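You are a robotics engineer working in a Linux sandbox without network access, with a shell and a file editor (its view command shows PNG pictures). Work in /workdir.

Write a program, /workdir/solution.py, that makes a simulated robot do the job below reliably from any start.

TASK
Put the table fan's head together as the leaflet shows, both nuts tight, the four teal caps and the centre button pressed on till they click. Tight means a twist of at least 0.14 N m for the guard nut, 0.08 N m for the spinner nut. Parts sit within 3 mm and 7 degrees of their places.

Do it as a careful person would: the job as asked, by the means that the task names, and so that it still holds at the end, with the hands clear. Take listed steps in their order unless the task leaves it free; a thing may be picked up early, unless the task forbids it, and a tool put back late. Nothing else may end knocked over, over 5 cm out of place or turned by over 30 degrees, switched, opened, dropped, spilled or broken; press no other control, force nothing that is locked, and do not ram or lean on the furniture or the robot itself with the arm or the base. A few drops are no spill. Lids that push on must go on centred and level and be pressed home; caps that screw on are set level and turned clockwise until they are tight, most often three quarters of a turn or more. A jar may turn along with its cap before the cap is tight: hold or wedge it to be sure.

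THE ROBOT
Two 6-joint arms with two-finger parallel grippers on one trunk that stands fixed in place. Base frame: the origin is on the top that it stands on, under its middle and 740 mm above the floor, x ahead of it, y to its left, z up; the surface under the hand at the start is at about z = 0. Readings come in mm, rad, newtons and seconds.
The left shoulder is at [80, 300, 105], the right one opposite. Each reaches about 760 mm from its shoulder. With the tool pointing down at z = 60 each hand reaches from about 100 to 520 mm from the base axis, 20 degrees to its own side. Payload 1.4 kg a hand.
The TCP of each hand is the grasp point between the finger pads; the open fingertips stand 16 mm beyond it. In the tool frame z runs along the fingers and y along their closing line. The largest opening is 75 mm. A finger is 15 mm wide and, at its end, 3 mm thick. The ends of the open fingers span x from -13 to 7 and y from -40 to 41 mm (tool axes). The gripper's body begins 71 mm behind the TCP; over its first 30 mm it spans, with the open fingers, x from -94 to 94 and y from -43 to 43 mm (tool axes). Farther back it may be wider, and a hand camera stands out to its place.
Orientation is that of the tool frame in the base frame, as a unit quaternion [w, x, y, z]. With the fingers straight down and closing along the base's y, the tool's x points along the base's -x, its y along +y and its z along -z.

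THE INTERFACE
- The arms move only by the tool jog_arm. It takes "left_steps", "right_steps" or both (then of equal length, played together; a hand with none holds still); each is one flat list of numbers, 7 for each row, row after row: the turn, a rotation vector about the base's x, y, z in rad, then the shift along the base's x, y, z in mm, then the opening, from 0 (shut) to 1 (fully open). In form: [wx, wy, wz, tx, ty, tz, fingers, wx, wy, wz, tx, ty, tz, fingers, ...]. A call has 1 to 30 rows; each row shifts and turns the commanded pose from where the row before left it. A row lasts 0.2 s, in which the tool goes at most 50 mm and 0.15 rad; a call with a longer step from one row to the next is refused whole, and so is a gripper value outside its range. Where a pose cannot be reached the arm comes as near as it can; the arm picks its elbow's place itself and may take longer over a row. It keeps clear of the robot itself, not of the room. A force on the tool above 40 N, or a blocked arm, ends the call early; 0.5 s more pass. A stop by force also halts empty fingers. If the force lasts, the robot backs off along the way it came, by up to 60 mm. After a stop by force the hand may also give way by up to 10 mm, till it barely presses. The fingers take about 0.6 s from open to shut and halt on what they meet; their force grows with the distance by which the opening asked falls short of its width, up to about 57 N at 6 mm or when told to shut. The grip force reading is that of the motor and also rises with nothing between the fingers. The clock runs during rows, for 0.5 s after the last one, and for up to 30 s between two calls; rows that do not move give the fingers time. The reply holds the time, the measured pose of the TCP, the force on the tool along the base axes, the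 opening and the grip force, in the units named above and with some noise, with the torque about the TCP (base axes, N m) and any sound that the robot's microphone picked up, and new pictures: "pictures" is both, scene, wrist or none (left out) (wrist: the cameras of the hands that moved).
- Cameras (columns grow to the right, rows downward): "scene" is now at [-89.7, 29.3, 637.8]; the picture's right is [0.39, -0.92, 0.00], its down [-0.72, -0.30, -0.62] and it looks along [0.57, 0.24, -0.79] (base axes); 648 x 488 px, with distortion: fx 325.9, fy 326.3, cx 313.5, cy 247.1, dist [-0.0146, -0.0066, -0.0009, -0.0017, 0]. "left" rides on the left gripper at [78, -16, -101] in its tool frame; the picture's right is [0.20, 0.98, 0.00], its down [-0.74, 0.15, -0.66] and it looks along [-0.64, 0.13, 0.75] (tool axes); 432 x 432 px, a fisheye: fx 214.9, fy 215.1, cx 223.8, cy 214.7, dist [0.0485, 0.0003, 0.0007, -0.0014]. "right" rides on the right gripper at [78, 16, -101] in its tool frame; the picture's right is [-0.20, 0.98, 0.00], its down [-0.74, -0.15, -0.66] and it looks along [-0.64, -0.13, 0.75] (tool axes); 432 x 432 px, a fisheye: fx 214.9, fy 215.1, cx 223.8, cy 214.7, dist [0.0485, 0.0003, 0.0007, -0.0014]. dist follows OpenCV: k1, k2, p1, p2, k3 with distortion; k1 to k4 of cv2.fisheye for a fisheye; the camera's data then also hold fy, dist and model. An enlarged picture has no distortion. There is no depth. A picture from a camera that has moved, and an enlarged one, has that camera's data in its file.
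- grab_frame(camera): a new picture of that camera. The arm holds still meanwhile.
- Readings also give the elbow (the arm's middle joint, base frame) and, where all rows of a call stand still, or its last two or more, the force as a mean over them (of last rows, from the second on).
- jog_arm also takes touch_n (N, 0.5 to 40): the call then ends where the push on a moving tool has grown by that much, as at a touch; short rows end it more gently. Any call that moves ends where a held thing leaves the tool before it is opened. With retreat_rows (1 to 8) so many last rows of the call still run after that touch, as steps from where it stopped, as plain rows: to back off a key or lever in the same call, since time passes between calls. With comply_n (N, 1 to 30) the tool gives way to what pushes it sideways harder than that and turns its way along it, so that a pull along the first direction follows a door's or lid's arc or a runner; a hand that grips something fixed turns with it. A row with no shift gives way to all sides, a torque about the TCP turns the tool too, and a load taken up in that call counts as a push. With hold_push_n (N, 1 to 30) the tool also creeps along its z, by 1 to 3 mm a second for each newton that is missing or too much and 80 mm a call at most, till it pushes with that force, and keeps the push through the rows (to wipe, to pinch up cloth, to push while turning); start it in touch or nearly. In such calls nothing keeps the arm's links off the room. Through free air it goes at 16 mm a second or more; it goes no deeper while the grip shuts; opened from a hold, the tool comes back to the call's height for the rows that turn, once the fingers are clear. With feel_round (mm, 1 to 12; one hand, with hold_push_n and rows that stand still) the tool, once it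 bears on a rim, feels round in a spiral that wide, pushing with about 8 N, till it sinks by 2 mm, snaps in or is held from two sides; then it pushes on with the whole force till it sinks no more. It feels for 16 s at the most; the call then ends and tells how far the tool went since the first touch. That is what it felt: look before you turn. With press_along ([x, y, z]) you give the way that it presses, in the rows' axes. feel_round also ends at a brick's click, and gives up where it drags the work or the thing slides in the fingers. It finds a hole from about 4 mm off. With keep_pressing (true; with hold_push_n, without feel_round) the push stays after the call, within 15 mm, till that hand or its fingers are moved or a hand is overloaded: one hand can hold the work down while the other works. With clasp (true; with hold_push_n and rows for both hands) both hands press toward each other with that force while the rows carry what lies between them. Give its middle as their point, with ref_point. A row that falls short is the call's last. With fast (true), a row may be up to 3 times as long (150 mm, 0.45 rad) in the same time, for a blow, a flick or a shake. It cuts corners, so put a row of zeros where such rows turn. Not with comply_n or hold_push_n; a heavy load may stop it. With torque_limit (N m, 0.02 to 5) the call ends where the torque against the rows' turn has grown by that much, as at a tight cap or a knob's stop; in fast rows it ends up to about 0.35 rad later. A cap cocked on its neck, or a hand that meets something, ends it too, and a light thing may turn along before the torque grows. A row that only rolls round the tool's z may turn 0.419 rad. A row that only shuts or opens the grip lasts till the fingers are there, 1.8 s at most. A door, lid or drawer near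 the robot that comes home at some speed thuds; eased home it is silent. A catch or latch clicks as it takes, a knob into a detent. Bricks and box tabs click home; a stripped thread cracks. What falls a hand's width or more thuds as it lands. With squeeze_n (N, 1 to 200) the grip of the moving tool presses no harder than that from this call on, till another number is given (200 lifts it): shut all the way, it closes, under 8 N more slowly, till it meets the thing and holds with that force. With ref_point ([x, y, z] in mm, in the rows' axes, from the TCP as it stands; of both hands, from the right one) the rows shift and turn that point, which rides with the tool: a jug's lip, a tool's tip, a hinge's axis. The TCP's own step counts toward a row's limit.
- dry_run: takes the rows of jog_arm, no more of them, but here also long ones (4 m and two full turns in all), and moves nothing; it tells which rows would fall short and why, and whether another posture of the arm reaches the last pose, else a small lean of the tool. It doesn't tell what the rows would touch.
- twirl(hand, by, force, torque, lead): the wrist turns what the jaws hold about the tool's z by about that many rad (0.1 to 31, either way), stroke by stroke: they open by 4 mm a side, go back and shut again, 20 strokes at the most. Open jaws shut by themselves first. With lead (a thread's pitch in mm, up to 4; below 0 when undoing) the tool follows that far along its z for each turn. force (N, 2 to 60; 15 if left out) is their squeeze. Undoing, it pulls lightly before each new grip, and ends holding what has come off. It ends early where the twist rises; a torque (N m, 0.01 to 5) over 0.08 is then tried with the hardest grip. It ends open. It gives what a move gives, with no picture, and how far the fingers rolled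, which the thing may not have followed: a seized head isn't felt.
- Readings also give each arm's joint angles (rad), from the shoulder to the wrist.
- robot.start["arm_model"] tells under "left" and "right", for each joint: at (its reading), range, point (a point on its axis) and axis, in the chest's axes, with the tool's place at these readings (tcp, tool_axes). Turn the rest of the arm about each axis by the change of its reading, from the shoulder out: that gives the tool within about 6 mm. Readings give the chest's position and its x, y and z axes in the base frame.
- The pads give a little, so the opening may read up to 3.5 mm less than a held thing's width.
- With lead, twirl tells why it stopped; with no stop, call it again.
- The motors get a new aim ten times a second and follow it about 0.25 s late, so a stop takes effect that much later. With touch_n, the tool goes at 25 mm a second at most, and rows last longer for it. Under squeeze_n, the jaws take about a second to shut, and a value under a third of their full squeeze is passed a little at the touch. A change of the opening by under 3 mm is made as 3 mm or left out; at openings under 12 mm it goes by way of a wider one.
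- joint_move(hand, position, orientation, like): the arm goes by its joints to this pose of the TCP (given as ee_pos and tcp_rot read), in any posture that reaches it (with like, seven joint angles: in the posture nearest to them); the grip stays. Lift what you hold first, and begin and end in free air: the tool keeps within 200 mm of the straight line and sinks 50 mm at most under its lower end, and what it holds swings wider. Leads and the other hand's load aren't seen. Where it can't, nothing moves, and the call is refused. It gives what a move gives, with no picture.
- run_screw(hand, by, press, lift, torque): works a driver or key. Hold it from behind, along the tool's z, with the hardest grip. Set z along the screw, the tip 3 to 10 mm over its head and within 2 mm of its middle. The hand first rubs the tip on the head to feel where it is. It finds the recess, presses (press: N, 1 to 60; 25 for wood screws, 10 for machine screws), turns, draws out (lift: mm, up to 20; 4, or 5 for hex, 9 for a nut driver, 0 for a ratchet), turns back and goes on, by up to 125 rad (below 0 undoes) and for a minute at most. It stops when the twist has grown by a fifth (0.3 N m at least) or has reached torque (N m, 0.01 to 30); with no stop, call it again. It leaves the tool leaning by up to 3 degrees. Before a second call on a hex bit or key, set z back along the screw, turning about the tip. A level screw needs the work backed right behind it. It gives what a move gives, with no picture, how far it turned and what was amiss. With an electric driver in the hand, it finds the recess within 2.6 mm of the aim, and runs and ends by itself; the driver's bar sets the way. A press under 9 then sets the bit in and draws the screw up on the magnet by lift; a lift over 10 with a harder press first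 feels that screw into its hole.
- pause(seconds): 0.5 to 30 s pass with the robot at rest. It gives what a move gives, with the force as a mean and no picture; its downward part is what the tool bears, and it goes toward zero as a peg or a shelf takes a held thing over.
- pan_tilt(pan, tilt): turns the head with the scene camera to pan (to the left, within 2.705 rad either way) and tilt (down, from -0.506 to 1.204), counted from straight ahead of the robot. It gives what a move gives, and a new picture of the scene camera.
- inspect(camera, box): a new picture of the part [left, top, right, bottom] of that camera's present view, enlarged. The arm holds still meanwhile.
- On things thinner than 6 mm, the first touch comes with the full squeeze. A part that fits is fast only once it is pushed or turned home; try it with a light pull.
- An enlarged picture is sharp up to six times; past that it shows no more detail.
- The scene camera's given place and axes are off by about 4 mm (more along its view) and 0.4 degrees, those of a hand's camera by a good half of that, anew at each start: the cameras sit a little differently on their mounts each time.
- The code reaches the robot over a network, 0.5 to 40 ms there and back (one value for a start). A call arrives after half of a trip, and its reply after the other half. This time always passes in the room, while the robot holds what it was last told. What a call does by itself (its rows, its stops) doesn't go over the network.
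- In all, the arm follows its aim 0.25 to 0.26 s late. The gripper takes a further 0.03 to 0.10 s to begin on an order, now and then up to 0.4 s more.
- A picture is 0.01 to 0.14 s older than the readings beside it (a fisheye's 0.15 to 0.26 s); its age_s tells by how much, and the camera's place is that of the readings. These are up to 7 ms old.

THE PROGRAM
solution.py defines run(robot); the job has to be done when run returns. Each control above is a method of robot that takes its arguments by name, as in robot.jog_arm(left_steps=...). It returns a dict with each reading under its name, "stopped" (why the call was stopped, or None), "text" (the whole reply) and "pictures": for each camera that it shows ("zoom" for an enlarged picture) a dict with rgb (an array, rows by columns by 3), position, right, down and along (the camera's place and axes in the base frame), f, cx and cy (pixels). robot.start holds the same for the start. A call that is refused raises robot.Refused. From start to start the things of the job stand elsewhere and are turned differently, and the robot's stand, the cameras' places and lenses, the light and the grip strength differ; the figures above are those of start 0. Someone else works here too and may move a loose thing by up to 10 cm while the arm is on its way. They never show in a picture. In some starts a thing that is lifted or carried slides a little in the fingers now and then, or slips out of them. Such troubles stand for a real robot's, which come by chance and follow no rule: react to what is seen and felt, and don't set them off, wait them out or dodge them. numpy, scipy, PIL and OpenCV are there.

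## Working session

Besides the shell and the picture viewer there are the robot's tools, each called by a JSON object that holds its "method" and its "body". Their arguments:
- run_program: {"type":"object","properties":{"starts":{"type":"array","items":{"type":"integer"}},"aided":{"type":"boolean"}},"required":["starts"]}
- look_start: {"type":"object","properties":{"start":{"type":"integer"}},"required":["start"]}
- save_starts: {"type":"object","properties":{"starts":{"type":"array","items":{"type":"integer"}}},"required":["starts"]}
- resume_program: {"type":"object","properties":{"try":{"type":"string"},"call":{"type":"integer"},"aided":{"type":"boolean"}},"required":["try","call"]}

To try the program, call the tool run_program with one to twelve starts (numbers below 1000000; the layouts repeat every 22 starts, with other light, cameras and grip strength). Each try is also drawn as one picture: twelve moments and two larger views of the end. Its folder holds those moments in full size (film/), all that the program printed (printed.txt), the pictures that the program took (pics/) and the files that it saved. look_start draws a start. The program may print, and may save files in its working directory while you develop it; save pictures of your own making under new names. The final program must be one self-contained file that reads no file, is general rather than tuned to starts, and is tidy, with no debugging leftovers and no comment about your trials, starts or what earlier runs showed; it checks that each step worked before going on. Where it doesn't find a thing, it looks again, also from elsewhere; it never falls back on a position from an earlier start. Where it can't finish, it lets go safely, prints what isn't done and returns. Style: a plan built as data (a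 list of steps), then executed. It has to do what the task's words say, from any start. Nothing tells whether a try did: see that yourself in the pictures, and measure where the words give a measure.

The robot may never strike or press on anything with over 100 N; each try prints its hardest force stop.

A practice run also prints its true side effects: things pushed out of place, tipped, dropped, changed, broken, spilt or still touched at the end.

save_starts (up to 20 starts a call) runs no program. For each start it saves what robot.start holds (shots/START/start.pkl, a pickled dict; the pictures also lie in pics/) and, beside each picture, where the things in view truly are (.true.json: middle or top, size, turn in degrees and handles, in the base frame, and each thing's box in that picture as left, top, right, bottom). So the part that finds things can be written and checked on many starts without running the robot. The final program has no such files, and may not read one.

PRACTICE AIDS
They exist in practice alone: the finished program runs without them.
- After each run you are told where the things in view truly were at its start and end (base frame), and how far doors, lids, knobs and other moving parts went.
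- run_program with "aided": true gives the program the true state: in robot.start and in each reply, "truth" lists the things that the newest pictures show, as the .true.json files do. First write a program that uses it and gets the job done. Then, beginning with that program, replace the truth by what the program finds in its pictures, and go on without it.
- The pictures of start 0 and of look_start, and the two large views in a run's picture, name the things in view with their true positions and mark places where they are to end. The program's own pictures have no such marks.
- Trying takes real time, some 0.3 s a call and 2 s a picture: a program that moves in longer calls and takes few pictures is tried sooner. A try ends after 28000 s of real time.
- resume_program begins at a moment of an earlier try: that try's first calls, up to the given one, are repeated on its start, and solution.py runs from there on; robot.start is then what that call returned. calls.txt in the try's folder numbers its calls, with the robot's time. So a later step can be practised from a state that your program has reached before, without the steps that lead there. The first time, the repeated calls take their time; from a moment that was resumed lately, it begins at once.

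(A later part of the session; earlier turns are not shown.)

{"method": "run_program", "body": {"starts": [0]}}

```text
start 0: the program crashed; ended at 1 s after 8 calls; force stops 0; side effects: none; picture: runs/003_start0/film.png
truly, at the start (base frame, mm): rear guard middle [775.0, 83.0, 35.0], turned -180.0 degrees; shaft spacer middle [535.0, 260.0, 24.0], turned -180.0 degrees; fan propeller middle [642.0, 231.0, 21.0], turned 180.0 degrees; front guard middle [221.0, 73.0, 32.0], turned 77.0 degrees; guard nut middle [490.0, 205.0, 17.0], turned 180.0 degrees; spinner nut middle [357.0, 158.0, 20.0], turned -179.0 degrees; guard cap middle [386.0, 199.0, 18.0], turned -38.0 degrees; guard cap middle [357.0, 261.0, 18.0], turned -67.0 degrees; guard cap middle [420.0, 123.0, 18.0], turned 45.0 degrees; guard cap middle [345.0, 224.0, 18.0], turned 142.0 degrees; centre button middle [228.0, 245.0, 18.0], turned 93.0 degrees; fan job board middle [510.0, 145.0, 21.0], turned 180.0 degrees; fan head leaflet middle [500.0, -171.0, 133.0], turned 177.0 degrees; fan housing middle [510.0, 100.0, 69.0], turned 180.0 degrees
truly, at the end (base frame, mm): rear guard middle [775.0, 83.0, 35.0], turned -180.0 degrees; shaft spacer middle [535.0, 260.0, 24.0], turned -180.0 degrees; fan propeller middle [642.0, 231.0, 21.0], turned 180.0 degrees; front guard middle [221.0, 73.0, 32.0], turned 77.0 degrees; guard nut middle [490.0, 205.0, 17.0], turned 180.0 degrees; spinner nut middle [357.0, 158.0, 20.0], turned -179.0 degrees; guard cap middle [386.0, 199.0, 18.0], turned -38.0 degrees; guard cap middle [357.0, 261.0, 18.0], turned -67.0 degrees; guard cap middle [420.0, 123.0, 18.0], turned 45.0 degrees; guard cap middle [345.0, 224.0, 18.0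], turned 142.0 degrees; centre button middle [228.0, 245.0, 18.0], turned 93.0 degrees; fan job board middle [510.0, 145.0, 21.0], turned 180.0 degrees; fan head leaflet middle [500.0, -171.0, 133.0], turned 177.0 degrees; fan housing middle [510.0, 100.0, 69.0], turned 180.0 degrees
2.03 times; it has an f, cx and cy of its own
{'position': array([-89.7,  29.3, 637.8]), 'right': array([ 0.3854, -0.9228,  0.    ]), 'down': array([-0.7245, -0.3026, -0.6194]), 'along': array([ 0.5715,  0.2387, -0.7851]), 'f': 662.8, 'cx': -72.5, 'cy': 263.0, 'age_s': 0.035, 'rgb': (488, 648, 3)}
Traceback (most recent call last):
  File "solution.py", line 17, in run
    r=robot.joint_move(hand="left",position=[480,60,220],orientation=q)
Refused: it found no way there; nothing moved
```

```bash
cd /workdir; ls -R runs/003_start0; cat runs/003_start0/calls.txt; cd runs/003_start0/pics; python3 - <<'E'
from PIL import Image
import glob
fs=sorted(glob.glob('*zoom*.png'))
print(fs)
ims=[Image.open(f) for f in fs]
W=Image.new('RGB',(648*3,488*2))
for i,im in enumerate(ims): W.paste(im,((i%3)*648,(i//3)*488))
W.save('/workdir/pics/m.png')
E
```

```text
runs/003_start0:
calls.txt
film
film.png
pics
printed.txt
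solution.py

runs/003_start0/film:
00_0s.png
01_0s.png
02_0s.png
03_0s.png
04_0s.png
05_0s.png
06_1s.png
07_1s.png
08_1s.png
09_1s.png
10_1s.png
11_1s.png

runs/003_start0/pics:
000_left.json
000_left.png
000_right.json
000_right.png
000_scene.json
000_scene.png
001_zoom.json
001_zoom.png
002_zoom.json
002_zoom.png
003_zoom.json
003_zoom.png
004_zoom.json
004_zoom.png
005_zoom.json
005_zoom.png
006_zoom.json
006_zoom.png
1 0.0 s inspect
2 0.1 s inspect
3 0.1 s inspect
4 0.2 s inspect
5 0.2 s inspect
6 0.2 s inspect
7 1.1 s jog_arm
['001_zoom.png', '002_zoom.png', '003_zoom.png', '004_zoom.png', '005_zoom.png', '006_zoom.png']
```

View /workdir/pics/m.png

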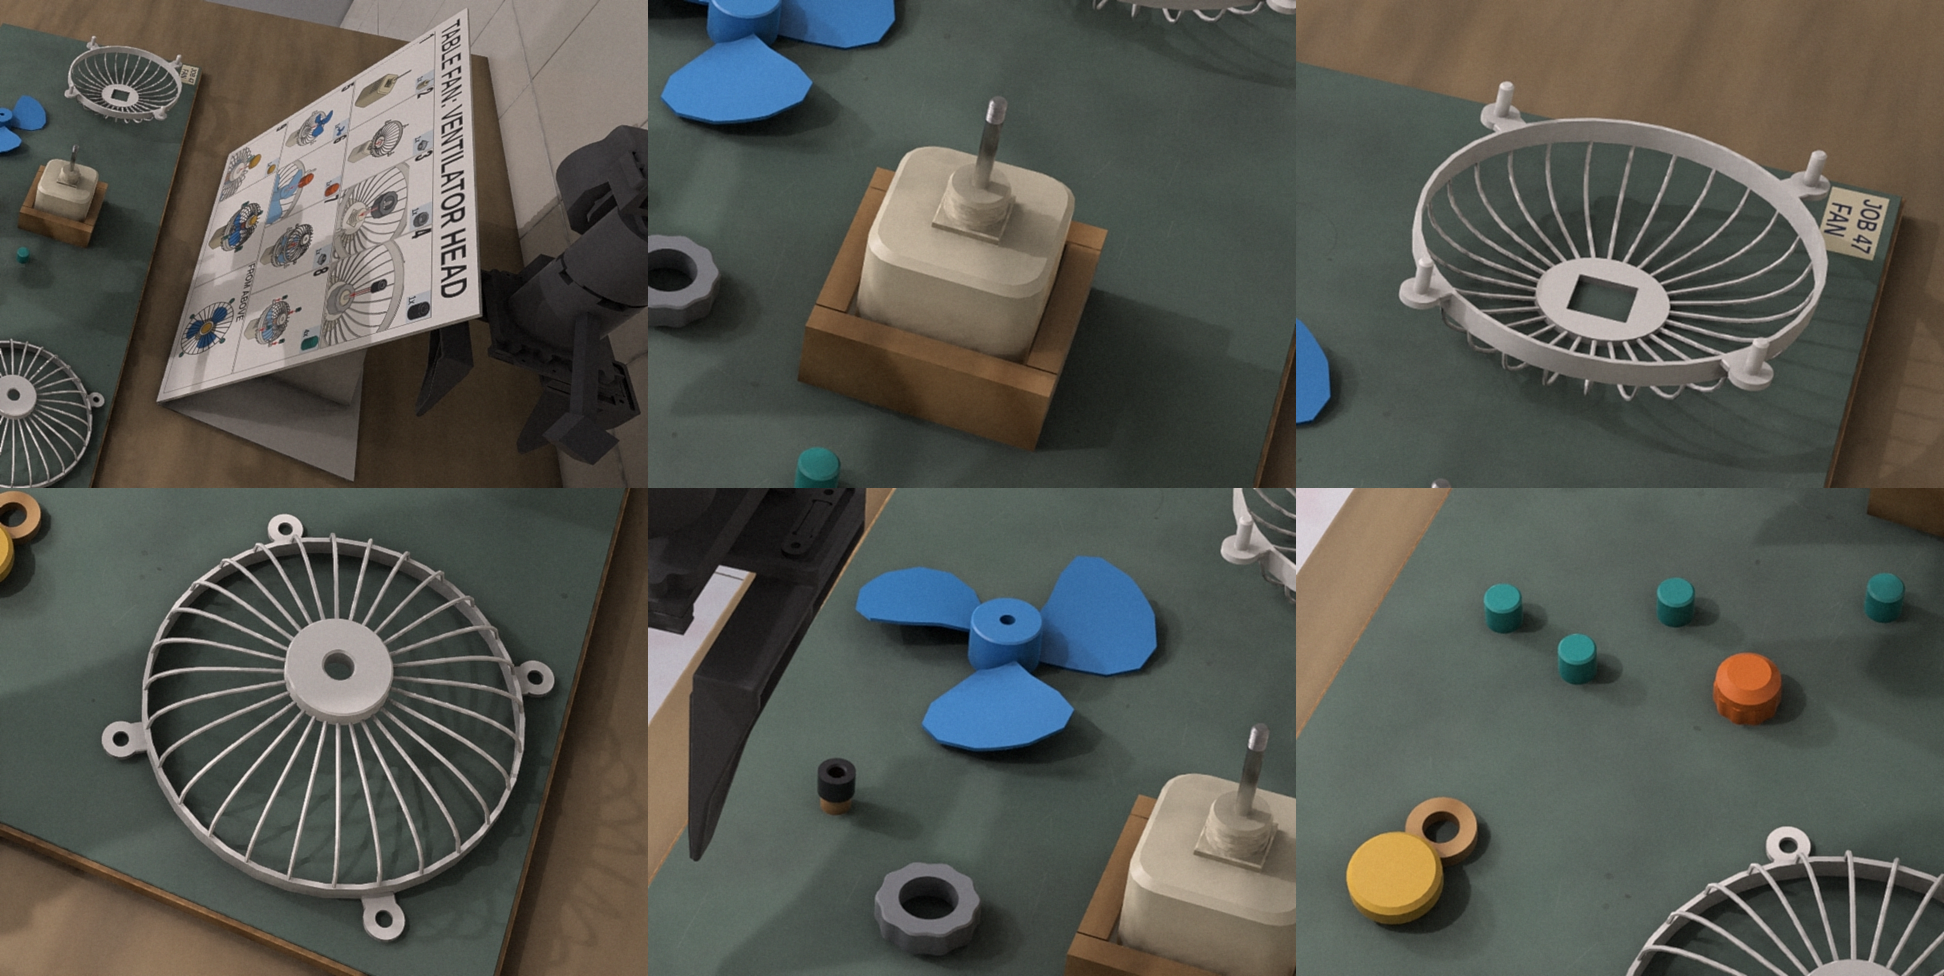

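```bash
cd /workdir; cat > solution.py <<'E'
import numpy as np
from scipy.spatial.transform import Rotation as R
def run(robot):
    for y in (120,180,240,290):
        for x in (420,500):
            r=robot.inspect(camera="scene", box=[x,y,x+90,y+68])
E
```

```text
(no output)
```

{"method": "run_program", "body": {"starts": [0]}}

```text
start 0: the program ran to its end; ended at 0 s after 8 calls; force stops 0; side effects: none; picture: runs/004_start0/film.png
truly, at the start (base frame, mm): rear guard middle [775.0, 83.0, 35.0], turned -180.0 degrees; shaft spacer middle [535.0, 260.0, 24.0], turned -180.0 degrees; fan propeller middle [642.0, 231.0, 21.0], turned 180.0 degrees; front guard middle [221.0, 73.0, 32.0], turned 77.0 degrees; guard nut middle [490.0, 205.0, 17.0], turned 180.0 degrees; spinner nut middle [357.0, 158.0, 20.0], turned -179.0 degrees; guard cap middle [386.0, 199.0, 18.0], turned -38.0 degrees; guard cap middle [357.0, 261.0, 18.0], turned -67.0 degrees; guard cap middle [420.0, 123.0, 18.0], turned 45.0 degrees; guard cap middle [345.0, 224.0, 18.0], turned 142.0 degrees; centre button middle [228.0, 245.0, 18.0], turned 93.0 degrees; fan job board middle [510.0, 145.0, 21.0], turned 180.0 degrees; fan head leaflet middle [500.0, -171.0, 133.0], turned 177.0 degrees; fan housing middle [510.0, 100.0, 69.0], turned 180.0 degrees
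truly, at the end (base frame, mm): rear guard middle [775.0, 83.0, 35.0], turned -180.0 degrees; shaft spacer middle [535.0, 260.0, 24.0], turned -180.0 degrees; fan propeller middle [642.0, 231.0, 21.0], turned 180.0 degrees; front guard middle [221.0, 73.0, 32.0], turned 77.0 degrees; guard nut middle [490.0, 205.0, 17.0], turned 180.0 degrees; spinner nut middle [357.0, 158.0, 20.0], turned -179.0 degrees; guard cap middle [386.0, 199.0, 18.0], turned -38.0 degrees; guard cap middle [357.0, 261.0, 18.0], turned -67.0 degrees; guard cap middle [420.0, 123.0, 18.0], turned 45.0 degrees; guard cap middle [345.0, 224.0, 18.0], turned 142.0 degrees; centre button middle [228.0, 245.0, 18.0], turned 93.0 degrees; fan job board middle [510.0, 145.0, 21.0], turned 180.0 degrees; fan head leaflet middle [500.0, -171.0, 133.0], turned 177.0 degrees; fan housing middle [510.0, 100.0, 69.0], turned 180.0 degrees
```

```bash
cd /workdir; python3 - <<'E'
import json,glob,numpy as np,cv2
fs=sorted(glob.glob('runs/004_start0/pics/*zoom.png'))
# leaflet corners in zoom 1 of run 003: title top-left (467,9), top-right(482,317), bottom-right(157,401), bottom-left(227,152)
c=json.load(open('runs/003_start0/pics/001_zoom.json'))
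src=np.array([[467,9],[482,317],[157,401],[227,152]],float)
n=(src-[c['cx'],c['cy']])/c['f']
W,H=1800,1270
Hm=cv2.getPerspectiveTransform(n.astype(np.float32),np.float32([[0,0],[W,0],[W,H],[0,H]]))
out=np.zeros((H,W,3),np.uint8)
for f in fs:
    c=json.load(open(f[:-3]+'json'))
    K=np.array([[c['f'],0,c['cx']],[0,c['f'],c['cy']],[0,0,1]])
    im=cv2.imread(f)
    w=cv2.warpPerspective(im,Hm@np.linalg.inv(K),(W,H),flags=cv2.INTER_CUBIC)
    m=cv2.warpPerspective(np.ones(im.shape[:2],np.uint8),Hm@np.linalg.inv(K),(W,H),flags=cv2.INTER_NEAREST)
    m=cv2.erode(m,np.ones((9,9)))>0
    out[m]=w[m]
cv2.imwrite('pics/leaflet.png',np.clip(out*1.4,0,255).astype(np.uint8))
E
```

```text
(no output)
```

View /workdir/pics/leaflet.png

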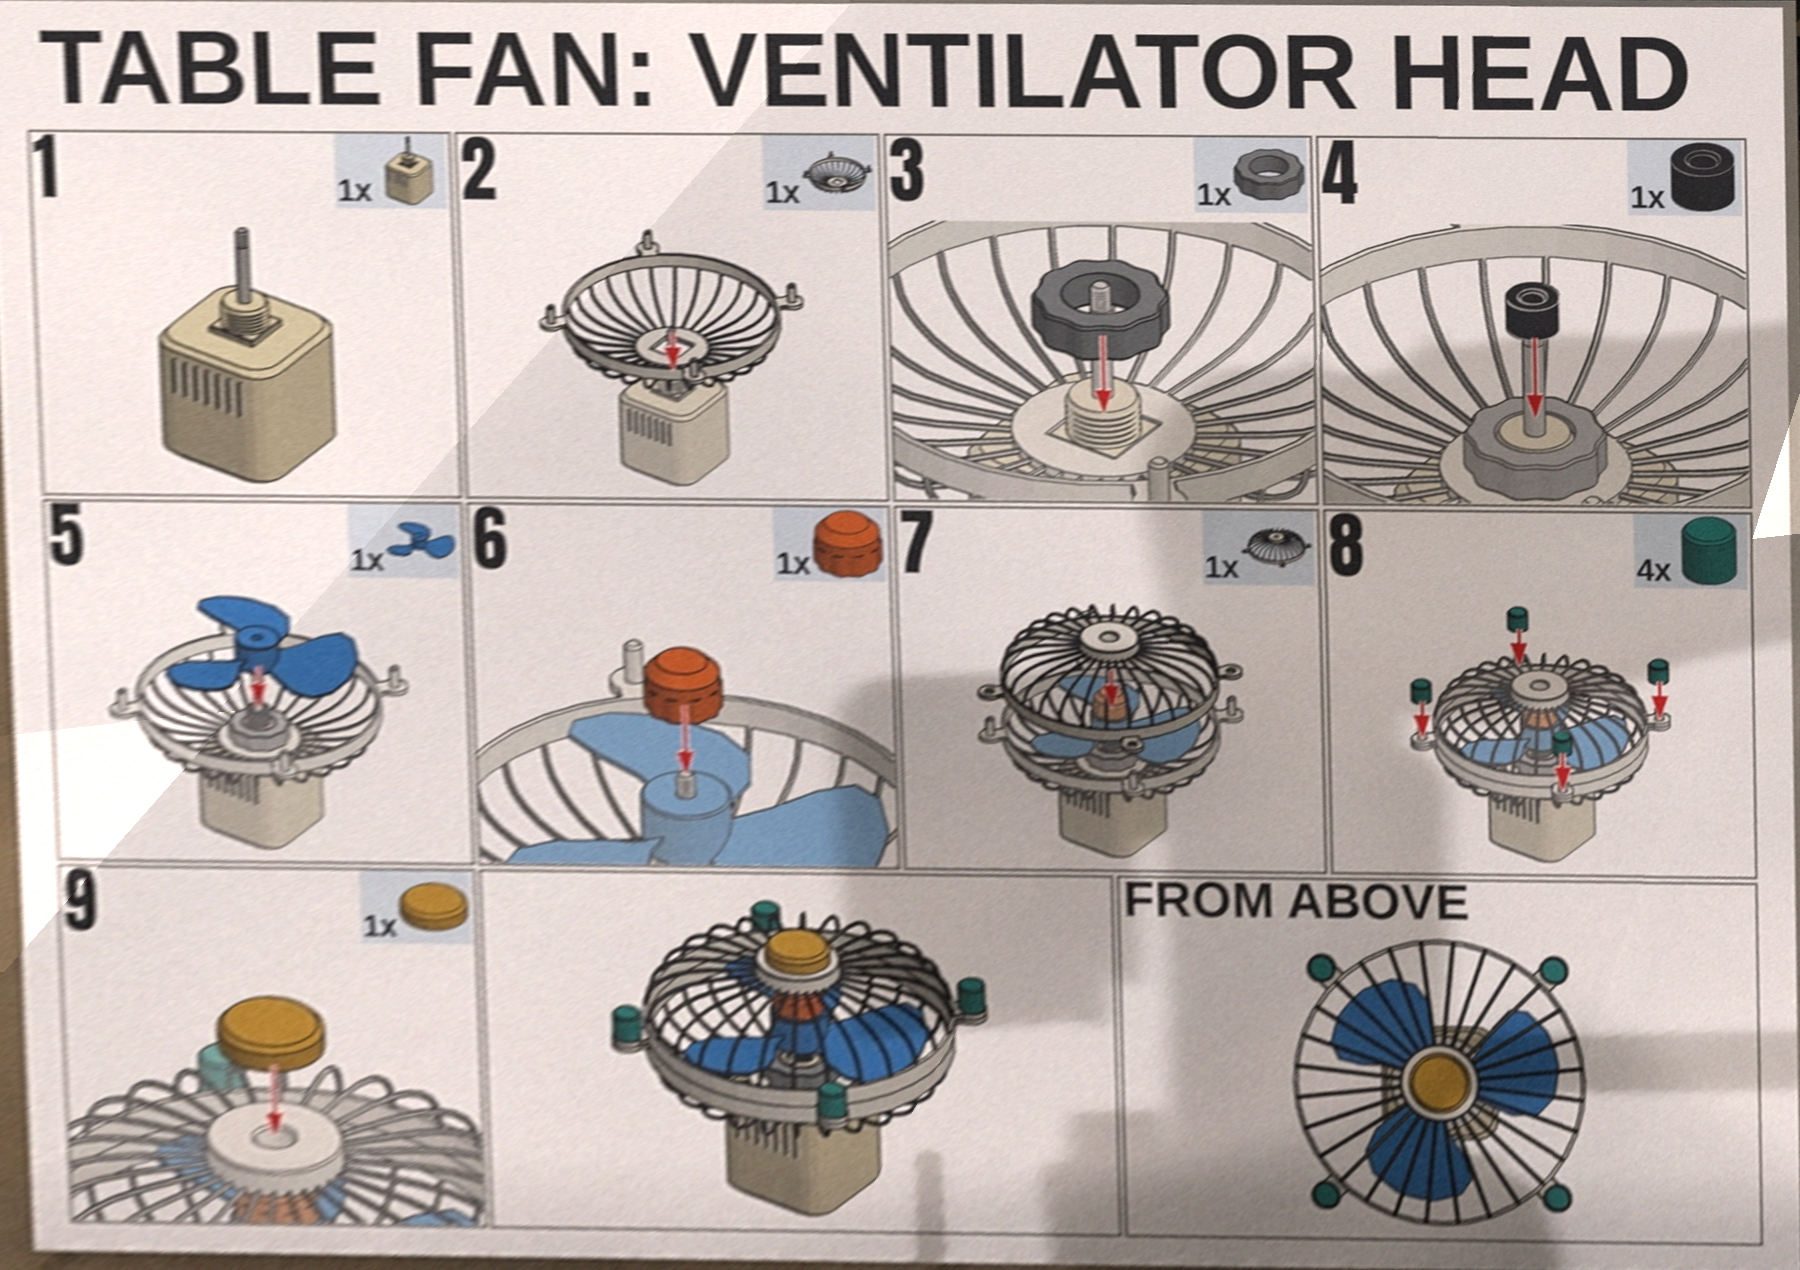

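```bash
mkdir -p /workdir/dev; cd /workdir; cat > dev/kin.py <<'E'
import numpy as np, pickle
from scipy.spatial.transform import Rotation as Rot
def rv(v):
    v=np.asarray(v,float); a=np.linalg.norm(v)
    if a<1e-12: return np.eye(3)
    k=v/a; K=np.array([[0,-k[2],k[1]],[k[2],0,-k[0]],[-k[1],k[0],0]])
    return np.eye(3)+np.sin(a)*K+(1-np.cos(a))*K@K
def lg(R): return Rot.from_matrix(R).as_rotvec()
class Arm:
    def __init__(s,start,hand='left'):
        m=start['arm_model'][hand]; idx=[0,1,3,4,5,6]
        c=np.array(start['chest position'])
        s.at=np.array(m['at'])[idx]; s.rng=np.array(m['range'])[idx]
        s.pt=np.array(m['point'])[idx]+c; s.ax=np.array(m['axis'])[idx]
        s.ax/=np.linalg.norm(s.ax,axis=1)[:,None]
        s.tcp=np.array(m['tcp'])+c; s.R0=Rot.from_matrix(np.array(m['tool_axes']).T).as_matrix()
    def fk(s,q,jac=False):
        R=np.eye(3); t=np.zeros(3); A=[];P=[]
        for i in range(6):
            a=R@s.ax[i]; p=R@s.pt[i]+t; A.append(a);P.append(p)
            Ri=rv(a*(q[i]-s.at[i])); R=Ri@R; t=Ri@(t-p)+p
        p=R@s.tcp+t
        if jac:
            A=np.array(A);P=np.array(P)
            return p,R@s.R0,np.vstack([np.cross(A,p-P).T,A.T]),P
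        return p,R@s.R0
    def ik(s,p,R,q0=None,n=60):
        q=np.array(s.at if q0 is None else q0,float)
        for k in range(n):
            pp,RR,J,_=s.fk(q,True)
            e=np.r_[p-pp,lg(R@RR.T)*200]
            if np.linalg.norm(e)<0.05: return q,0
            J=J.copy();J[3:]*=200
            dq=np.linalg.solve(J.T@J+30*np.eye(6),J.T@e)
            dq*=min(1,0.3/np.abs(dq).max())
            q=np.clip(q+dq,s.rng[:,0],s.rng[:,1])
        return q,np.linalg.norm(e)
def tool(psi,th):
    """tool leaning by th toward azimuth psi (deg), closing line level"""
    return rv([0,0,np.radians(psi)])@rv([0,-np.radians(th),0])@np.diag([-1.,1,-1])
E
cat > dev/reach.py <<'E'
import sys; sys.path.insert(0,'dev')
from kin import *
st=pickle.load(open('shots/0/start.pkl','rb'))
A=Arm(st)
print(np.round(tool(0,30),2))
def chart(p):
    print('TCP',p,'r',np.hypot(p[0]-60,p[1]-300).round(), 'az',np.degrees(np.arctan2(p[1]-300,p[0]-60)).round())
    az=np.degrees(np.arctan2(p[1]-300,p[0]-60))
    print('     '+''.join(f'{d:5d}' for d in range(-150,151,15)))
    for th in range(-50,71,10):
        row=''
        for d in range(-150,151,15):
            q0=A.at.copy(); q0[0]=-np.radians(az); q0[5]=np.clip(np.radians(d),-2,2)
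            q,e=A.ik(np.array(p,float),tool(az+d,th),q0,30)
            row+= f'{q[2]:5.2f}' if e<0.5 else '    .'
        print(f'{th:4d} '+row)
for p in ([510,100,95],[510,100,135],[510,100,170],[576,34,135],[709,149,52],[749,266,25]):
    chart(p)
E
python3 dev/reach.py
```

```text
[[-0.87  0.    0.5 ]
 [ 0.    1.    0.  ]
 [-0.5   0.   -0.87]]
TCP [510, 100, 95] r 492.0 az -24.0
      -150 -135 -120 -105  -90  -75  -60  -45  -30  -15    0   15   30   45   60   75   90  105  120  135  150
 -50     .    . 1.48 0.98    .    .    .    .    .    .    .    .    .    .    .    .    . 0.98 1.48    .    .
 -40     .    . 1.37 0.93    .    .    .    .    .    .    .    .    .    .    .    .    . 0.93 1.37    .    .
 -30     .    . 1.25 0.86    .    .    .    .    .    .    .    .    .    .    .    .    . 0.86 1.25    .    .
 -20     .    . 1.10 0.76    .    .    .    .    .    .    .    .    .    .    .    .    . 0.76 1.10    .    .
 -10     .    . 0.90    .    .    .    .    .    .    .    .    .    .    .    .    .    .    . 0.90    .    .
   0     .    .    .    .    .    .    .    .    .    .    .    .    .    .    .    .    .    .    .    .    .
  10     .    .    .    .    .    .    .    .    .    .    .    .    .    .    .    .    .    .    .    .    .
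  20     .    .    .    .    .    . 0.57 0.73 0.82 0.87 0.89 0.87 0.82 0.73 0.57    .    .    .    .    .    .
  30     .    .    .    .    .    . 0.88 1.07 1.19 1.26 1.28 1.26 1.19 1.07 0.88    .    .    .    .    .    .
  40     .    .    .    .    . 0.71 1.09 1.32 1.46 1.55 1.57 1.55 1.46 1.32 1.09 0.71    .    .    .    .    .
  50     .    .    .    .    . 0.81 1.26 1.53 1.70 1.79 1.82 1.79 1.70 1.53 1.26 0.81    .    .    .    .    .
  60     .    .    .    .    . 0.87 1.41 1.72 1.90 2.00 2.03 2.00 1.90 1.72 1.41 0.87    .    .    .    .    .
  70     .    .    .    .    . 0.89 1.56 1.89 2.07 2.18 2.21 2.18 2.07 1.89 1.56 0.89    .    .    .    .    .
TCP [510, 100, 135] r 492.0 az -24.0
      -150 -135 -120 -105  -90  -75  -60  -45  -30  -15    0   15   30   45   60   75   90  105  120  135  150
 -50     .    . 1.38 0.82    .    .    .    .    .    .    .    .    .    .    .    .    . 0.82 1.38    .    .
 -40     .    . 1.25 0.73    .    .    .    .    .    .    .    .    .    .    .    .    . 0.73 1.25    .    .
 -30     .    . 1.09    .    .    .    .    .    .    .    .    .    .    .    .    .    .    . 1.09    .    .
 -20     .    . 0.90    .    .    .    .    .    .    .    .    .    .    .    .    .    .    . 0.90    .    .
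 -10     .    .    .    .    .    .    .    .    .    .    .    .    .    .    .    .    .    .    .    .    .
   0     .    .    .    .    .    .    .    .    .    .    .    .    .    .    .    .    .    .    .    .    .
  10     .    .    .    .    .    .    .    .    .    .    .    .    .    .    .    .    .    .    .    .    .
  20     .    .    .    .    .    .    .    . 0.39 0.53 0.56 0.53 0.39    .    .    .    .    .    .    .    .
  30     .    .    .    .    .    . 0.55 0.84 0.99 1.08 1.10 1.08 0.99 0.84 0.55    .    .    .    .    .    .
  40     .    .    .    .    .    . 0.88 1.15 1.31 1.40 1.43 1.40 1.31 1.15 0.88    .    .    .    .    .    .
  50     .    .    .    .    .    . 1.09 1.39 1.57 1.67 1.70 1.67 1.57 1.39 1.09    .    .    .    .    .    .
  60     .    .    .    .    .    . 1.28 1.60 1.79 1.90 1.93 1.90 1.79 1.60 1.28    .    .    .    .    .    .
  70     .    .    .    .    .    . 1.46 1.80 1.99 2.09 2.13 2.09 1.99 1.80 1.46    .    .    .    .    .    .
TCP [510, 100, 170] r 492.0 az -24.0
      -150 -135 -120 -105  -90  -75  -60  -45  -30  -15    0   15   30   45   60   75   90  105  120  135  150
 -50     .    . 1.26    .    .    .    .    .    .    .    .    .    .    .    .    .    .    . 1.26    .    .
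 -40     .    . 1.10    .    .    .    .    .    .    .    .    .    .    .    .    .    .    . 1.10    .    .
 -30     .    . 0.91    .    .    .    .    .    .    .    .    .    .    .    .    .    .    . 0.91    .    .
 -20     .    .    .    .    .    .    .    .    .    .    .    .    .    .    .    .    .    .    .    .    .
 -10     .    .    .    .    .    .    .    .    .    .    .    .    .    .    .    .    .    .    .    .    .
   0     .    .    .    .    .    .    .    .    .    .    .    .    .    .    .    .    .    .    .    .    .
  10     .    .    .    .    .    .    .    .    .    .    .    .    .    .    .    .    .    .    .    .    .
  20     .    .    .    .    .    .    .    .    .    .    .    .    .    .    .    .    .    .    .    .    .
  30     .    .    .    .    .    .    . 0.48 0.74 0.85 0.89 0.85 0.74 0.48    .    .    .    .    .    .    .
  40     .    .    .    .    .    . 0.56 0.96 1.15 1.25 1.28 1.25 1.15 0.96 0.56    .    .    .    .    .    .
  50     .    .    .    .    .    . 0.89 1.24 1.44 1.54 1.58 1.54 1.44 1.24 0.90    .    .    .    .    .    .
  60     .    .    .    .    .    . 1.12 1.48 1.68 1.79 1.82 1.79 1.68 1.48 1.13    .    .    .    .    .    .
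  70     .    .    .    .    .    . 1.34 1.70 1.89 2.00 2.03 2.00 1.89 1.70 1.34    .    .    .    .    .    .
TCP [576, 34, 135] r 581.0 az -27.0
      -150 -135 -120 -105  -90  -75  -60  -45  -30  -15    0   15   30   45   60   75   90  105  120  135  150
 -50     .    . 0.57    .    .    .    .    .    .    .    .    .    .    .    .    .    .    . 0.57    .    .
 -40     .    .    .    .    .    .    .    .    .    .    .    .    .    .    .    .    .    .    .    .    .
 -30     .    .    .    .    .    .    .    .    .    .    .    .    .    .    .    .    .    .    .    .    .
 -20     .    .    .    .    .    .    .    .    .    .    .    .    .    .    .    .    .    .    .    .    .
 -10     .    .    .    .    .    .    .    .    .    .    .    .    .    .    .    .    .    .    .    .    .
   0     .    .    .    .    .    .    .    .    .    .    .    .    .    .    .    .    .    .    .    .    .
  10     .    .    .    .    .    .    .    .    .    .    .    .    .    .    .    .    .    .    .    .    .
  20     .    .    .    .    .    .    .    .    .    .    .    .    .    .    .    .    .    .    .    .    .
  30     .    .    .    .    .    .    .    .    .    .    .    .    .    .    .    .    .    .    .    .    .
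  40     .    .    .    .    .    .    .    .    . 0.63 0.71 0.63    .    .    .    .    .    .    .    .    .
  50     .    .    .    .    .    .    . 0.61 0.98 1.14 1.18 1.14 0.98 0.61    .    .    .    .    .    .    .
  60     .    .    .    .    .    .    . 1.04 1.31 1.45 1.49 1.45 1.31 1.04    .    .    .    .    .    .    .
  70     .    .    .    .    .    . 0.81 1.32 1.55 1.68 1.72 1.68 1.55 1.32 0.81    .    .    .    .    .    .
TCP [709, 149, 52] r 666.0 az -13.0
      -150 -135 -120 -105  -90  -75  -60  -45  -30  -15    0   15   30   45   60   75   90  105  120  135  150
 -50     .    .    .    .    .    .    .    .    .    .    .    .    .    .    .    .    .    .    .    .    .
 -40     .    .    .    .    .    .    .    .    .    .    .    .    .    .    .    .    .    .    .    .    .
 -30     .    .    .    .    .    .    .    .    .    .    .    .    .    .    .    .    .    .    .    .    .
 -20     .    .    .    .    .    .    .    .    .    .    .    .    .    .    .    .    .    .    .    .    .
 -10     .    .    .    .    .    .    .    .    .    .    .    .    .    .    .    .    .    .    .    .    .
   0     .    .    .    .    .    .    .    .    .    .    .    .    .    .    .    .    .    .    .    .    .
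  10     .    .    .    .    .    .    .    .    .    .    .    .    .    .    .    .    .    .    .    .    .
  20     .    .    .    .    .    .    .    .    .    .    .    .    .    .    .    .    .    .    .    .    .
  30     .    .    .    .    .    .    .    .    .    .    .    .    .    .    .    .    .    .    .    .    .
  40     .    .    .    .    .    .    .    .    .    .    .    .    .    .    .    .    .    .    .    .    .
  50     .    .    .    .    .    .    .    .    . 0.43 0.58 0.43    .    .    .    .    .    .    .    .    .
  60     .    .    .    .    .    .    .    . 0.80 1.01 1.07 1.01 0.80    .    .    .    .    .    .    .    .
  70     .    .    .    .    .    .    . 0.74 1.12 1.28 1.33 1.28 1.12 0.74    .    .    .    .    .    .    .
TCP [749, 266, 25] r 690.0 az -3.0
      -150 -135 -120 -105  -90  -75  -60  -45  -30  -15    0   15   30   45   60   75   90  105  120  135  150
 -50     .    .    .    .    .    .    .    .    .    .    .    .    .    .    .    .    .    .    .    .    .
 -40     .    .    .    .    .    .    .    .    .    .    .    .    .    .    .    .    .    .    .    .    .
 -30     .    .    .    .    .    .    .    .    .    .    .    .    .    .    .    .    .    .    .    .    .
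 -20     .    .    .    .    .    .    .    .    .    .    .    .    .    .    .    .    .    .    .    .    .
 -10     .    .    .    .    .    .    .    .    .    .    .    .    .    .    .    .    .    .    .    .    .
   0     .    .    .    .    .    .    .    .    .    .    .    .    .    .    .    .    .    .    .    .    .
  10     .    .    .    .    .    .    .    .    .    .    .    .    .    .    .    .    .    .    .    .    .
  20     .    .    .    .    .    .    .    .    .    .    .    .    .    .    .    .    .    .    .    .    .
  30     .    .    .    .    .    .    .    .    .    .    .    .    .    .    .    .    .    .    .    .    .
  40     .    .    .    .    .    .    .    .    .    .    .    .    .    .    .    .    .    .    .    .    .
  50     .    .    .    .    .    .    .    .    .    .    .    .    .    .    .    .    .    .    .    .    .
  60     .    .    .    .    .    .    .    . 0.43 0.80 0.88 0.80 0.43    .    .    .    .    .    .    .    .
  70     .    .    .    .    .    .    .    . 0.92 1.11 1.17 1.11 0.92    .    .    .    .    .    .    .    .
```

```bash
cd /workdir; cat > dev/base.py <<'E'
import numpy as np, pickle, time
from scipy.spatial.transform import Rotation as Rot
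np.set_printoptions(precision=2,suppress=True,linewidth=160)
E
sed -n '3,$p' dev/kin.py >> dev/base.py
cat >> dev/base.py <<'E'
def qR(q): return Rot.from_quat([q[1],q[2],q[3],q[0]]).as_matrix()
def Rq(R): q=Rot.from_matrix(R).as_quat(); return [q[3],q[0],q[1],q[2]]
class Bot:
    def __init__(s,robot,start=None):
        s.r=robot; s.A=Arm(start or robot.start); s.log=[]; s.take(robot.start,'start'); s.cp=s.p.copy(); s.cR=s.R.copy(); s.g=1.
    def take(s,r,tag):
        s.last=r
        if 'left_ee_pos' in r:
            s.p=np.array(r['left_ee_pos']); s.R=qR(r['left_tcp_rot']); s.q=np.array(r['left_joint angles'])[[0,1,3,4,5,6]]
        e={k:v for k,v in r.items() if k not in('pictures',)}; e['tag']=tag
        if hasattr(s,'cp'): e['cp']=s.cp.copy(); e['cR']=s.cR.copy()
        s.log.append(e); return r
    def rows(s,poses,**kw):
        out=[]
        for p,R in poses:
            out.append(list(lg(R@s.cR.T))+list(p-s.cp)+[s.g]); s.cp=np.array(p,float); s.cR=R
        for i in range(0,len(out),30):
            r=s.take(s.r.jog_arm(left_steps=[float(v) for row in out[i:i+30] for v in row],**kw),'jog')
            if r['stopped']: print('STOP',r['stopped'],r['text']); break
        return r
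    def line(s,p,R=None,v=40,w=0.12,still=0,**kw):
        p=np.array(p,float); R=s.cR if R is None else R
        d=lg(R@s.cR.T); n=int(max(1,np.ceil(np.linalg.norm(p-s.cp)/v),np.ceil(np.linalg.norm(d)/w)))
        return s.rows([(s.cp+(p-s.cp)*k/n,rv(d*k/n)@s.cR) for k in range(1,n+1)]+[(p,R)]*still,**kw)
    def joint(s,p,R,**kw):
        q0,_=s.A.ik(s.cp,s.cR,s.q); q1,e=s.A.ik(np.array(p,float),R,q0)
        assert e<1,('unreachable',p,e,q1)
        n=2
        while True:
            P=[s.A.fk(q0+(q1-q0)*k/n) for k in range(n+1)]
            if all(np.linalg.norm(a[0]-b[0])<40 and np.linalg.norm(lg(a[1]@b[1].T))<0.13 for a,b in zip(P,P[1:])): break
            n+=1
        return s.rows(P[1:],**kw)
    def show(s,tag=''):
        r=s.last
        print(tag,'t',r['t'],'p',s.p,'err',s.p-s.cp,np.degrees(lg(s.R@s.cR.T)),'F',r['left_force'],r['left_moment'],'w',r['left_gripper_width'],r['left_gripper_force'],'q',s.q.round(3).tolist())
    def zoom(s,cam,box):
        r=s.take(s.r.inspect(camera=cam,box=[float(b) for b in box]),'zoom'); return r['pictures']['zoom']
    def frame(s,cam):
        r=s.take(s.r.grab_frame(camera=cam),'frame'); return r['pictures'][cam]
    def save(s): pickle.dump(s.log,open('log.pkl','wb'))
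def proj(c,P):
    d=np.asarray(P,float)-c['position']; x=d@c['right'];y=d@c['down'];z=d@c['along']
    if c.get('model')=='fisheye':
        r=np.hypot(x,y); t=np.arctan2(r,z); k=c['dist']; td=t*(1+k[0]*t**2+k[1]*t**4+k[2]*t**6+k[3]*t**8)
        return np.stack([c['cx']+c['f']*td*x/r,c['cy']+c['fy']*td*y/r],-1)
    return np.stack([c['cx']+c['f']*x/z,c['cy']+c['f']*y/z],-1)
E
cat > dev/e1.py <<'E'
def run(robot):
    import os
    print(os.getcwd(), os.path.exists('/workdir/dev/base.py'))
    b=Bot(robot); b.show('start')
    b.line(b.cp,still=2); b.show('still')
    b.line(b.cp+[0,0,120]); b.show('up')
    b.line(b.cp,still=2); b.show('still')
    b.line(b.cp,still=2); b.show('still')
    for k in range(6):
        b.line(b.cp+[0,0,-1]); b.show('dz-1')
    for k in range(6):
        b.line(b.cp+[0,1,0]); b.show('dy+1')
    sc=robot.pan_tilt(pan=0.2,tilt=0.6)['pictures']['scene']
    P=np.array([380,60,340.]); v=P-sc['position']; v/=np.linalg.norm(v)
    z=np.cross(v,[0,0,1.]); z/=np.linalg.norm(z)
    for y in (v,np.cross(z,v),-v):
        R=np.stack([np.cross(y,z),y,z],1)
        q,e=b.A.ik(P,R,b.q); print(q,e)
        if e>1: continue
        b.joint(P,R); b.show('pose')
        u=proj(sc,P-z*60)
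        b.zoom('scene',[u[0]-100,u[1]-75,u[0]+100,u[1]+75])
        u=proj(sc,P-z*30)
        b.zoom('scene',[u[0]-54,u[1]-41,u[0]+54,u[1]+41])
    c=b.frame('left'); print(b.last['text'])
    c=b.zoom('left',[150,150,300,300]); print({k:(v if k!='rgb' else v.shape) for k,v in c.items()})
    b.g=0; b.line(b.cp); b.show('shut')
    c=b.frame('left')
    c=b.zoom('left',[187,160,259,232]); print({k:(v if k!='rgb' else v.shape) for k,v in c.items()})
    c=b.zoom('left',[20,160,92,232]); print({k:(v if k!='rgb' else v.shape) for k,v in c.items()}); print(b.last['text'])
    b.save()
E
cat dev/base.py dev/e1.py > solution.py
```

```text
(no output)
```

{"method": "run_program", "body": {"starts": [18]}}

```text
start 18: the program crashed; ended at 14 s after 18 calls; force stops 0; side effects: none; picture: runs/005_start18/film.png
truly, at the start (base frame, mm): rear guard middle [676.0, 76.0, 35.0], turned -177.0 degrees; shaft spacer middle [535.0, 260.0, 24.0], turned -180.0 degrees; fan propeller middle [693.0, 269.0, 21.0], turned -89.0 degrees; front guard middle [181.0, 108.0, 32.0], turned 170.0 degrees; guard nut middle [490.0, 205.0, 17.0], turned 180.0 degrees; spinner nut middle [367.0, 167.0, 20.0], turned 132.0 degrees; guard cap middle [366.0, 267.0, 18.0], turned 90.0 degrees; guard cap middle [381.0, 214.0, 18.0], turned 148.0 degrees; guard cap middle [327.0, 218.0, 18.0], turned 170.0 degrees; guard cap middle [369.0, 99.0, 18.0], turned -123.0 degrees; centre button middle [234.0, 277.0, 18.0], turned 89.0 degrees; fan head leaflet middle [515.0, -165.0, 133.0], turned 176.0 degrees; fan job board middle [510.0, 145.0, 21.0], turned -180.0 degrees; fan housing middle [510.0, 100.0, 69.0], turned -180.0 degrees
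truly, at the end (base frame, mm): rear guard middle [676.0, 76.0, 35.0], turned -177.0 degrees; shaft spacer middle [535.0, 260.0, 24.0], turned -180.0 degrees; fan propeller middle [693.0, 269.0, 21.0], turned -89.0 degrees; front guard middle [181.0, 108.0, 32.0], turned 170.0 degrees; guard nut middle [490.0, 205.0, 17.0], turned 180.0 degrees; spinner nut middle [367.0, 167.0, 20.0], turned 132.0 degrees; guard cap middle [366.0, 267.0, 18.0], turned 90.0 degrees; guard cap middle [381.0, 214.0, 18.0], turned 148.0 degrees; guard cap middle [327.0, 218.0, 18.0], turned 170.0 degrees; guard cap middle [369.0, 99.0, 18.0], turned -123.0 degrees; centre button middle [234.0, 277.0, 18.0], turned 89.0 degrees; fan head leaflet middle [515.0, -165.0, 133.0], turned 176.0 degrees; fan job board middle [510.0, 145.0, 21.0], turned -180.0 degrees; fan housing middle [510.0, 100.0, 69.0], turned -180.0 degrees
 p [397.3 296.1 145.3] err [ -0.4  -0.5 -85.1] [-0.   -0.23 -0.11] F [1.1, -0.5, 0.1] [-0.02, 0.04, -0.01] w 75.0 0.0 q [0.009, 0.457, 1.182, 1.518, 1.566, 0.005]
dz-1 t 7.7 p [397.  296.8 142.5] err [ -0.7   0.2 -86.9] [ 0.    0.11 -0.  ] F [0.7, 0.3, 0.1] [0.01, -0.01, 0.01] w 75.0 0.0 q [0.005, 0.457, 1.196, 1.51, 1.566, 0.003]
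dz-1 t 8.4 p [396.6 296.9 141.5] err [ -1.1   0.3 -86.9] [ 0.    0.11 -0.  ] F [0.4, -0.6, -0.4] [0.01, 0.06, 0.01] w 75.0 0.0 q [0.007, 0.457, 1.199, 1.506, 1.566, 0.005]
dy+1 t 9.1 p [396.7 297.3 141.3] err [ -1.   -0.3 -87.1] [ 0.    0.11 -0.  ] F [0.6, 0.3, -0.2] [0.02, 0.0, 0.01] w 75.0 0.0 q [0.005, 0.457, 1.199, 1.506, 1.566, 0.003]
dy+1 t 9.8 p [396.6 297.8 141.4] err [ -1.1  -0.8 -87. ] [ 0.    0.11 -0.  ] F [0.6, -0.4, -0.4] [0.02, -0.02, 0.03] w 75.0 0.0 q [0.003, 0.457, 1.199, 1.506, 1.566, 0.002]
dy+1 t 10.6 p [396.8 298.9 141.4] err [ -0.9  -0.7 -87. ] [ 0.    0.11 -0.  ] F [0.1, -0.7, 1.0] [-0.04, 0.03, 0.0] w 75.0 0.0 q [0.0, 0.457, 1.199, 1.506, 1.566, 0.0]
dy+1 t 11.3 p [396.5 300.5 141.6] err [ -1.2  -0.1 -86.8] [ 0.    0.11 -0.  ] F [0.1, 0.1, 0.2] [-0.02, 0.02, -0.03] w 75.0 0.2 q [-0.003, 0.457, 1.199, 1.506, 1.566, -0.003]
dy+1 t 12.0 p [396.4 300.9 141.5] err [ -1.3  -0.7 -86.9] [ 0.    0.11 -0.  ] F [-1.4, -0.1, -0.3] [0.0, -0.01, -0.01] w 75.0 0.2 q [-0.003, 0.457, 1.199, 1.506, 1.566, -0.005]
dy+1 t 12.7 p [396.6 301.6 141.3] err [ -1.1  -1.  -87.1] [ 0.    0.11 -0.  ] F [-0.1, 0.4, -0.4] [0.0, -0.01, 0.02] w 75.0 0.2 q [-0.007, 0.457, 1.199, 1.506, 1.566, -0.007]
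[ 0.22 -0.03  1.82 -0.21  0.31  0.62] 0
Traceback (most recent call last):
  File "solution.py", line 108, in run
    b.joint(P,R); b.show('pose')
    ~~~~~~~^^^^^
  File "solution.py", line 74, in joint
    return s.rows(P[1:],**kw)
           ~~~~~~^^^^^^^^^^^^
  File "solution.py", line 59, in rows
    r=s.take(s.r.jog_arm(left_steps=[float(v) for row in out[i:i+30] for v in row],**kw),'jog')
             ~~~~~~~~~~~^^^^^^^^^^^^^^^^^^^^^^^^^^^^^^^^^^^^^^^^^^^^^^^^^^^^^^^^^^^^^^^^
Refused: row 1 steps farther than a row can; nothing moved
```

```bash
cd /workdir; head -14 runs/005_start18/printed.txt; python3 - <<'E'
import sys; sys.path.insert(0,'dev')
from kin import *
st=pickle.load(open('shots/0/start.pkl','rb'))
A=Arm(st)
for p,th in [([397,297,234],0),([397,297,150],0),([510,100,95],20),([510,100,95],25),([510,100,150],30)]:
    az=np.degrees(np.arctan2(p[1]-300,p[0]-60))
    print(A.ik(np.array(p,float),tool(az,th)))
E
```

```text
/workdir/runs/005_start18 True
start t 0.0 p [397.7 296.6 114.4] err [0. 0. 0.] [0. 0. 0.] F [0.1, 0.1, -0.1] [-0.02, -0.02, 0.01] w 75.0 0.1 q [0.007, 0.449, 1.319, 1.393, 1.566, 0.005]
still t 1.1 p [397.7 296.4 114.3] err [ 0.  -0.2 -0.1] [0. 0. 0.] F [-0.2, -0.3, 0.0] [0.0, 0.01, 0.01] w 75.0 0.1 q [0.007, 0.449, 1.319, 1.393, 1.566, 0.005]
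up t 1.9 p [396.7 297.1 149.8] err [ -1.    0.5 -84.6] [-0.   -0.34  0.  ] F [-1.1, 0.1, -0.9] [0.01, 0.01, 0.04] w 75.0 0.0 q [0.005, 0.456, 1.166, 1.534, 1.566, 0.003]
still t 3.0 p [396.8 296.6 149.7] err [ -0.9   0.  -84.7] [-0.   -0.34  0.  ] F [-1.4, -0.1, -0.8] [0.02, -0.01, -0.01] w 75.0 0.0 q [0.007, 0.456, 1.166, 1.534, 1.566, 0.005]
still t 4.1 p [396.8 296.6 149.7] err [ -0.9   0.  -84.7] [-0.   -0.34  0.  ] F [-1.1, -0.1, -1.7] [0.0, -0.02, 0.0] w 75.0 0.1 q [0.007, 0.456, 1.166, 1.534, 1.566, 0.005]
dz-1 t 4.8 p [397.2 296.6 149.5] err [ -0.5   0.  -83.9] [-0.   -0.57  0.  ] F [1.9, -0.1, 0.0] [-0.01, 0.03, -0.02] w 75.0 0.0 q [0.007, 0.456, 1.168, 1.531, 1.566, 0.005]
dz-1 t 5.5 p [396.8 296.2 147.4] err [ -0.9  -0.4 -85. ] [-0.   -0.23  0.  ] F [0.7, 0.4, 0.3] [-0.01, 0.02, 0.0] w 75.0 0.0 q [0.007, 0.456, 1.176, 1.524, 1.566, 0.005]
dz-1 t 6.2 p [397.5 297.  146.7] err [ -0.2   0.4 -84.7] [-0.   -0.34  0.  ] F [0.3, -0.1, -0.2] [0.0, 0.01, 0.05] w 75.0 0.0 q [0.005, 0.457, 1.176, 1.522, 1.566, 0.003]
dz-1 t 7.0 p [397.3 296.1 145.3] err [ -0.4  -0.5 -85.1] [-0.   -0.23 -0.11] F [1.1, -0.5, 0.1] [-0.02, 0.04, -0.01] w 75.0 0.0 q [0.009, 0.457, 1.182, 1.518, 1.566, 0.005]
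dz-1 t 7.7 p [397.  296.8 142.5] err [ -0.7   0.2 -86.9] [ 0.    0.11 -0.  ] F [0.7, 0.3, 0.1] [0.01, -0.01, 0.01] w 75.0 0.0 q [0.005, 0.457, 1.196, 1.51, 1.566, 0.003]
dz-1 t 8.4 p [396.6 296.9 141.5] err [ -1.1   0.3 -86.9] [ 0.    0.11 -0.  ] F [0.4, -0.6, -0.4] [0.01, 0.06, 0.01] w 75.0 0.0 q [0.007, 0.457, 1.199, 1.506, 1.566, 0.005]
dy+1 t 9.1 p [396.7 297.3 141.3] err [ -1.   -0.3 -87.1] [ 0.    0.11 -0.  ] F [0.6, 0.3, -0.2] [0.02, 0.0, 0.01] w 75.0 0.0 q [0.005, 0.457, 1.199, 1.506, 1.566, 0.003]
dy+1 t 9.8 p [396.6 297.8 141.4] err [ -1.1  -0.8 -87. ] [ 0.    0.11 -0.  ] F [0.6, -0.4, -0.4] [0.02, -0.02, 0.03] w 75.0 0.0 q [0.003, 0.457, 1.199, 1.506, 1.566, 0.002]
(array([ 8.58990259e-03,  7.69907882e-01,  3.49100000e-02,  1.53589000e+00,
        1.57086113e+00, -3.24755601e-04]), np.float64(181.83085992654057))
(array([ 8.58907990e-03,  4.43144234e-01,  1.18037707e+00,  1.51792579e+00,
        1.57085971e+00, -3.25087148e-04]), 0)
(array([ 4.17984536e-01,  7.63594398e-01,  8.86535456e-01,  1.14224881e+00,
        1.57079106e+00, -2.40257344e-04]), 0)
(array([ 4.17977968e-01,  6.46237938e-01,  1.10180776e+00,  9.57080329e-01,
        1.57077217e+00, -2.39471654e-04]), 0)
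(array([ 4.17971177e-01,  5.76776740e-01,  1.01820264e+00,  1.02288087e+00,
        1.57075274e+00, -2.37012732e-04]), 0)
```

```bash
cd /workdir; cat > dev/e1.py <<'E'
def run(robot):
    b=Bot(robot); b.show('start')
    b.joint([400,250,200],tool(0,30)); b.show('up')
    b.line(b.cp,still=2); b.show('still')
    b.line(b.cp,still=2); b.show('still')
    for d in ([0,0,-1],[0,0,1],[1,0,0],[-1,0,0]):
      for k in range(5):
        b.line(b.cp+d); b.show(str(d))
    sc=robot.pan_tilt(pan=0.2,tilt=0.6)['pictures']['scene']
    P=np.array([380,60,340.]); v=P-sc['position']; v/=np.linalg.norm(v)
    z=np.cross(v,[0,0,1.]); z/=np.linalg.norm(z)
    for y in (np.cross(z,v),v,-v):
        R=np.stack([np.cross(y,z),y,z],1)
        q,e=b.A.ik(P,R,b.q); print(q,e)
        if e>1: continue
        b.joint(P,R); b.show('pose')
        u=proj(sc,P-z*60)
        b.zoom('scene',[u[0]-100,u[1]-75,u[0]+100,u[1]+75])
        u=proj(sc,P-z*30)
        b.zoom('scene',[u[0]-54,u[1]-41,u[0]+54,u[1]+41])
    c=b.frame('left'); print(b.last['text'])
    c=b.zoom('left',[150,150,300,300]); print({k:(v if k!='rgb' else v.shape) for k,v in c.items()})
    b.g=0; b.line(b.cp); b.show('shut')
    c=b.frame('left')
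    c=b.zoom('left',[187,160,259,232]); print({k:(v if k!='rgb' else v.shape) for k,v in c.items()})
    c=b.zoom('left',[20,160,92,232]); print({k:(v if k!='rgb' else v.shape) for k,v in c.items()}); print(b.last['text'])
    b.save()
E
cat dev/base.py dev/e1.py > solution.py
cat > dev/mont.py <<'E'
import sys,glob
from PIL import Image,ImageDraw
# usage: mont.py cols scale files...
cols=int(sys.argv[1]); sc=float(sys.argv[2]); fs=sys.argv[3:]
ims=[Image.open(f).convert('RGB') for f in fs]
ims=[i.resize((int(i.width*sc),int(i.height*sc)),Image.LANCZOS) for i in ims]
w=max(i.width for i in ims);h=max(i.height for i in ims)
W=Image.new('RGB',(w*cols,h*((len(ims)+cols-1)//cols)))
for i,im in enumerate(ims):
    ImageDraw.Draw(im).text((3,3),fs[i].split('/')[-1][:-4],fill=(255,255,0)); W.paste(im,((i%cols)*w,(i//cols)*h))
W.save('/workdir/pics/m.png'); print(W.size)
E
```

```text
(no output)
```

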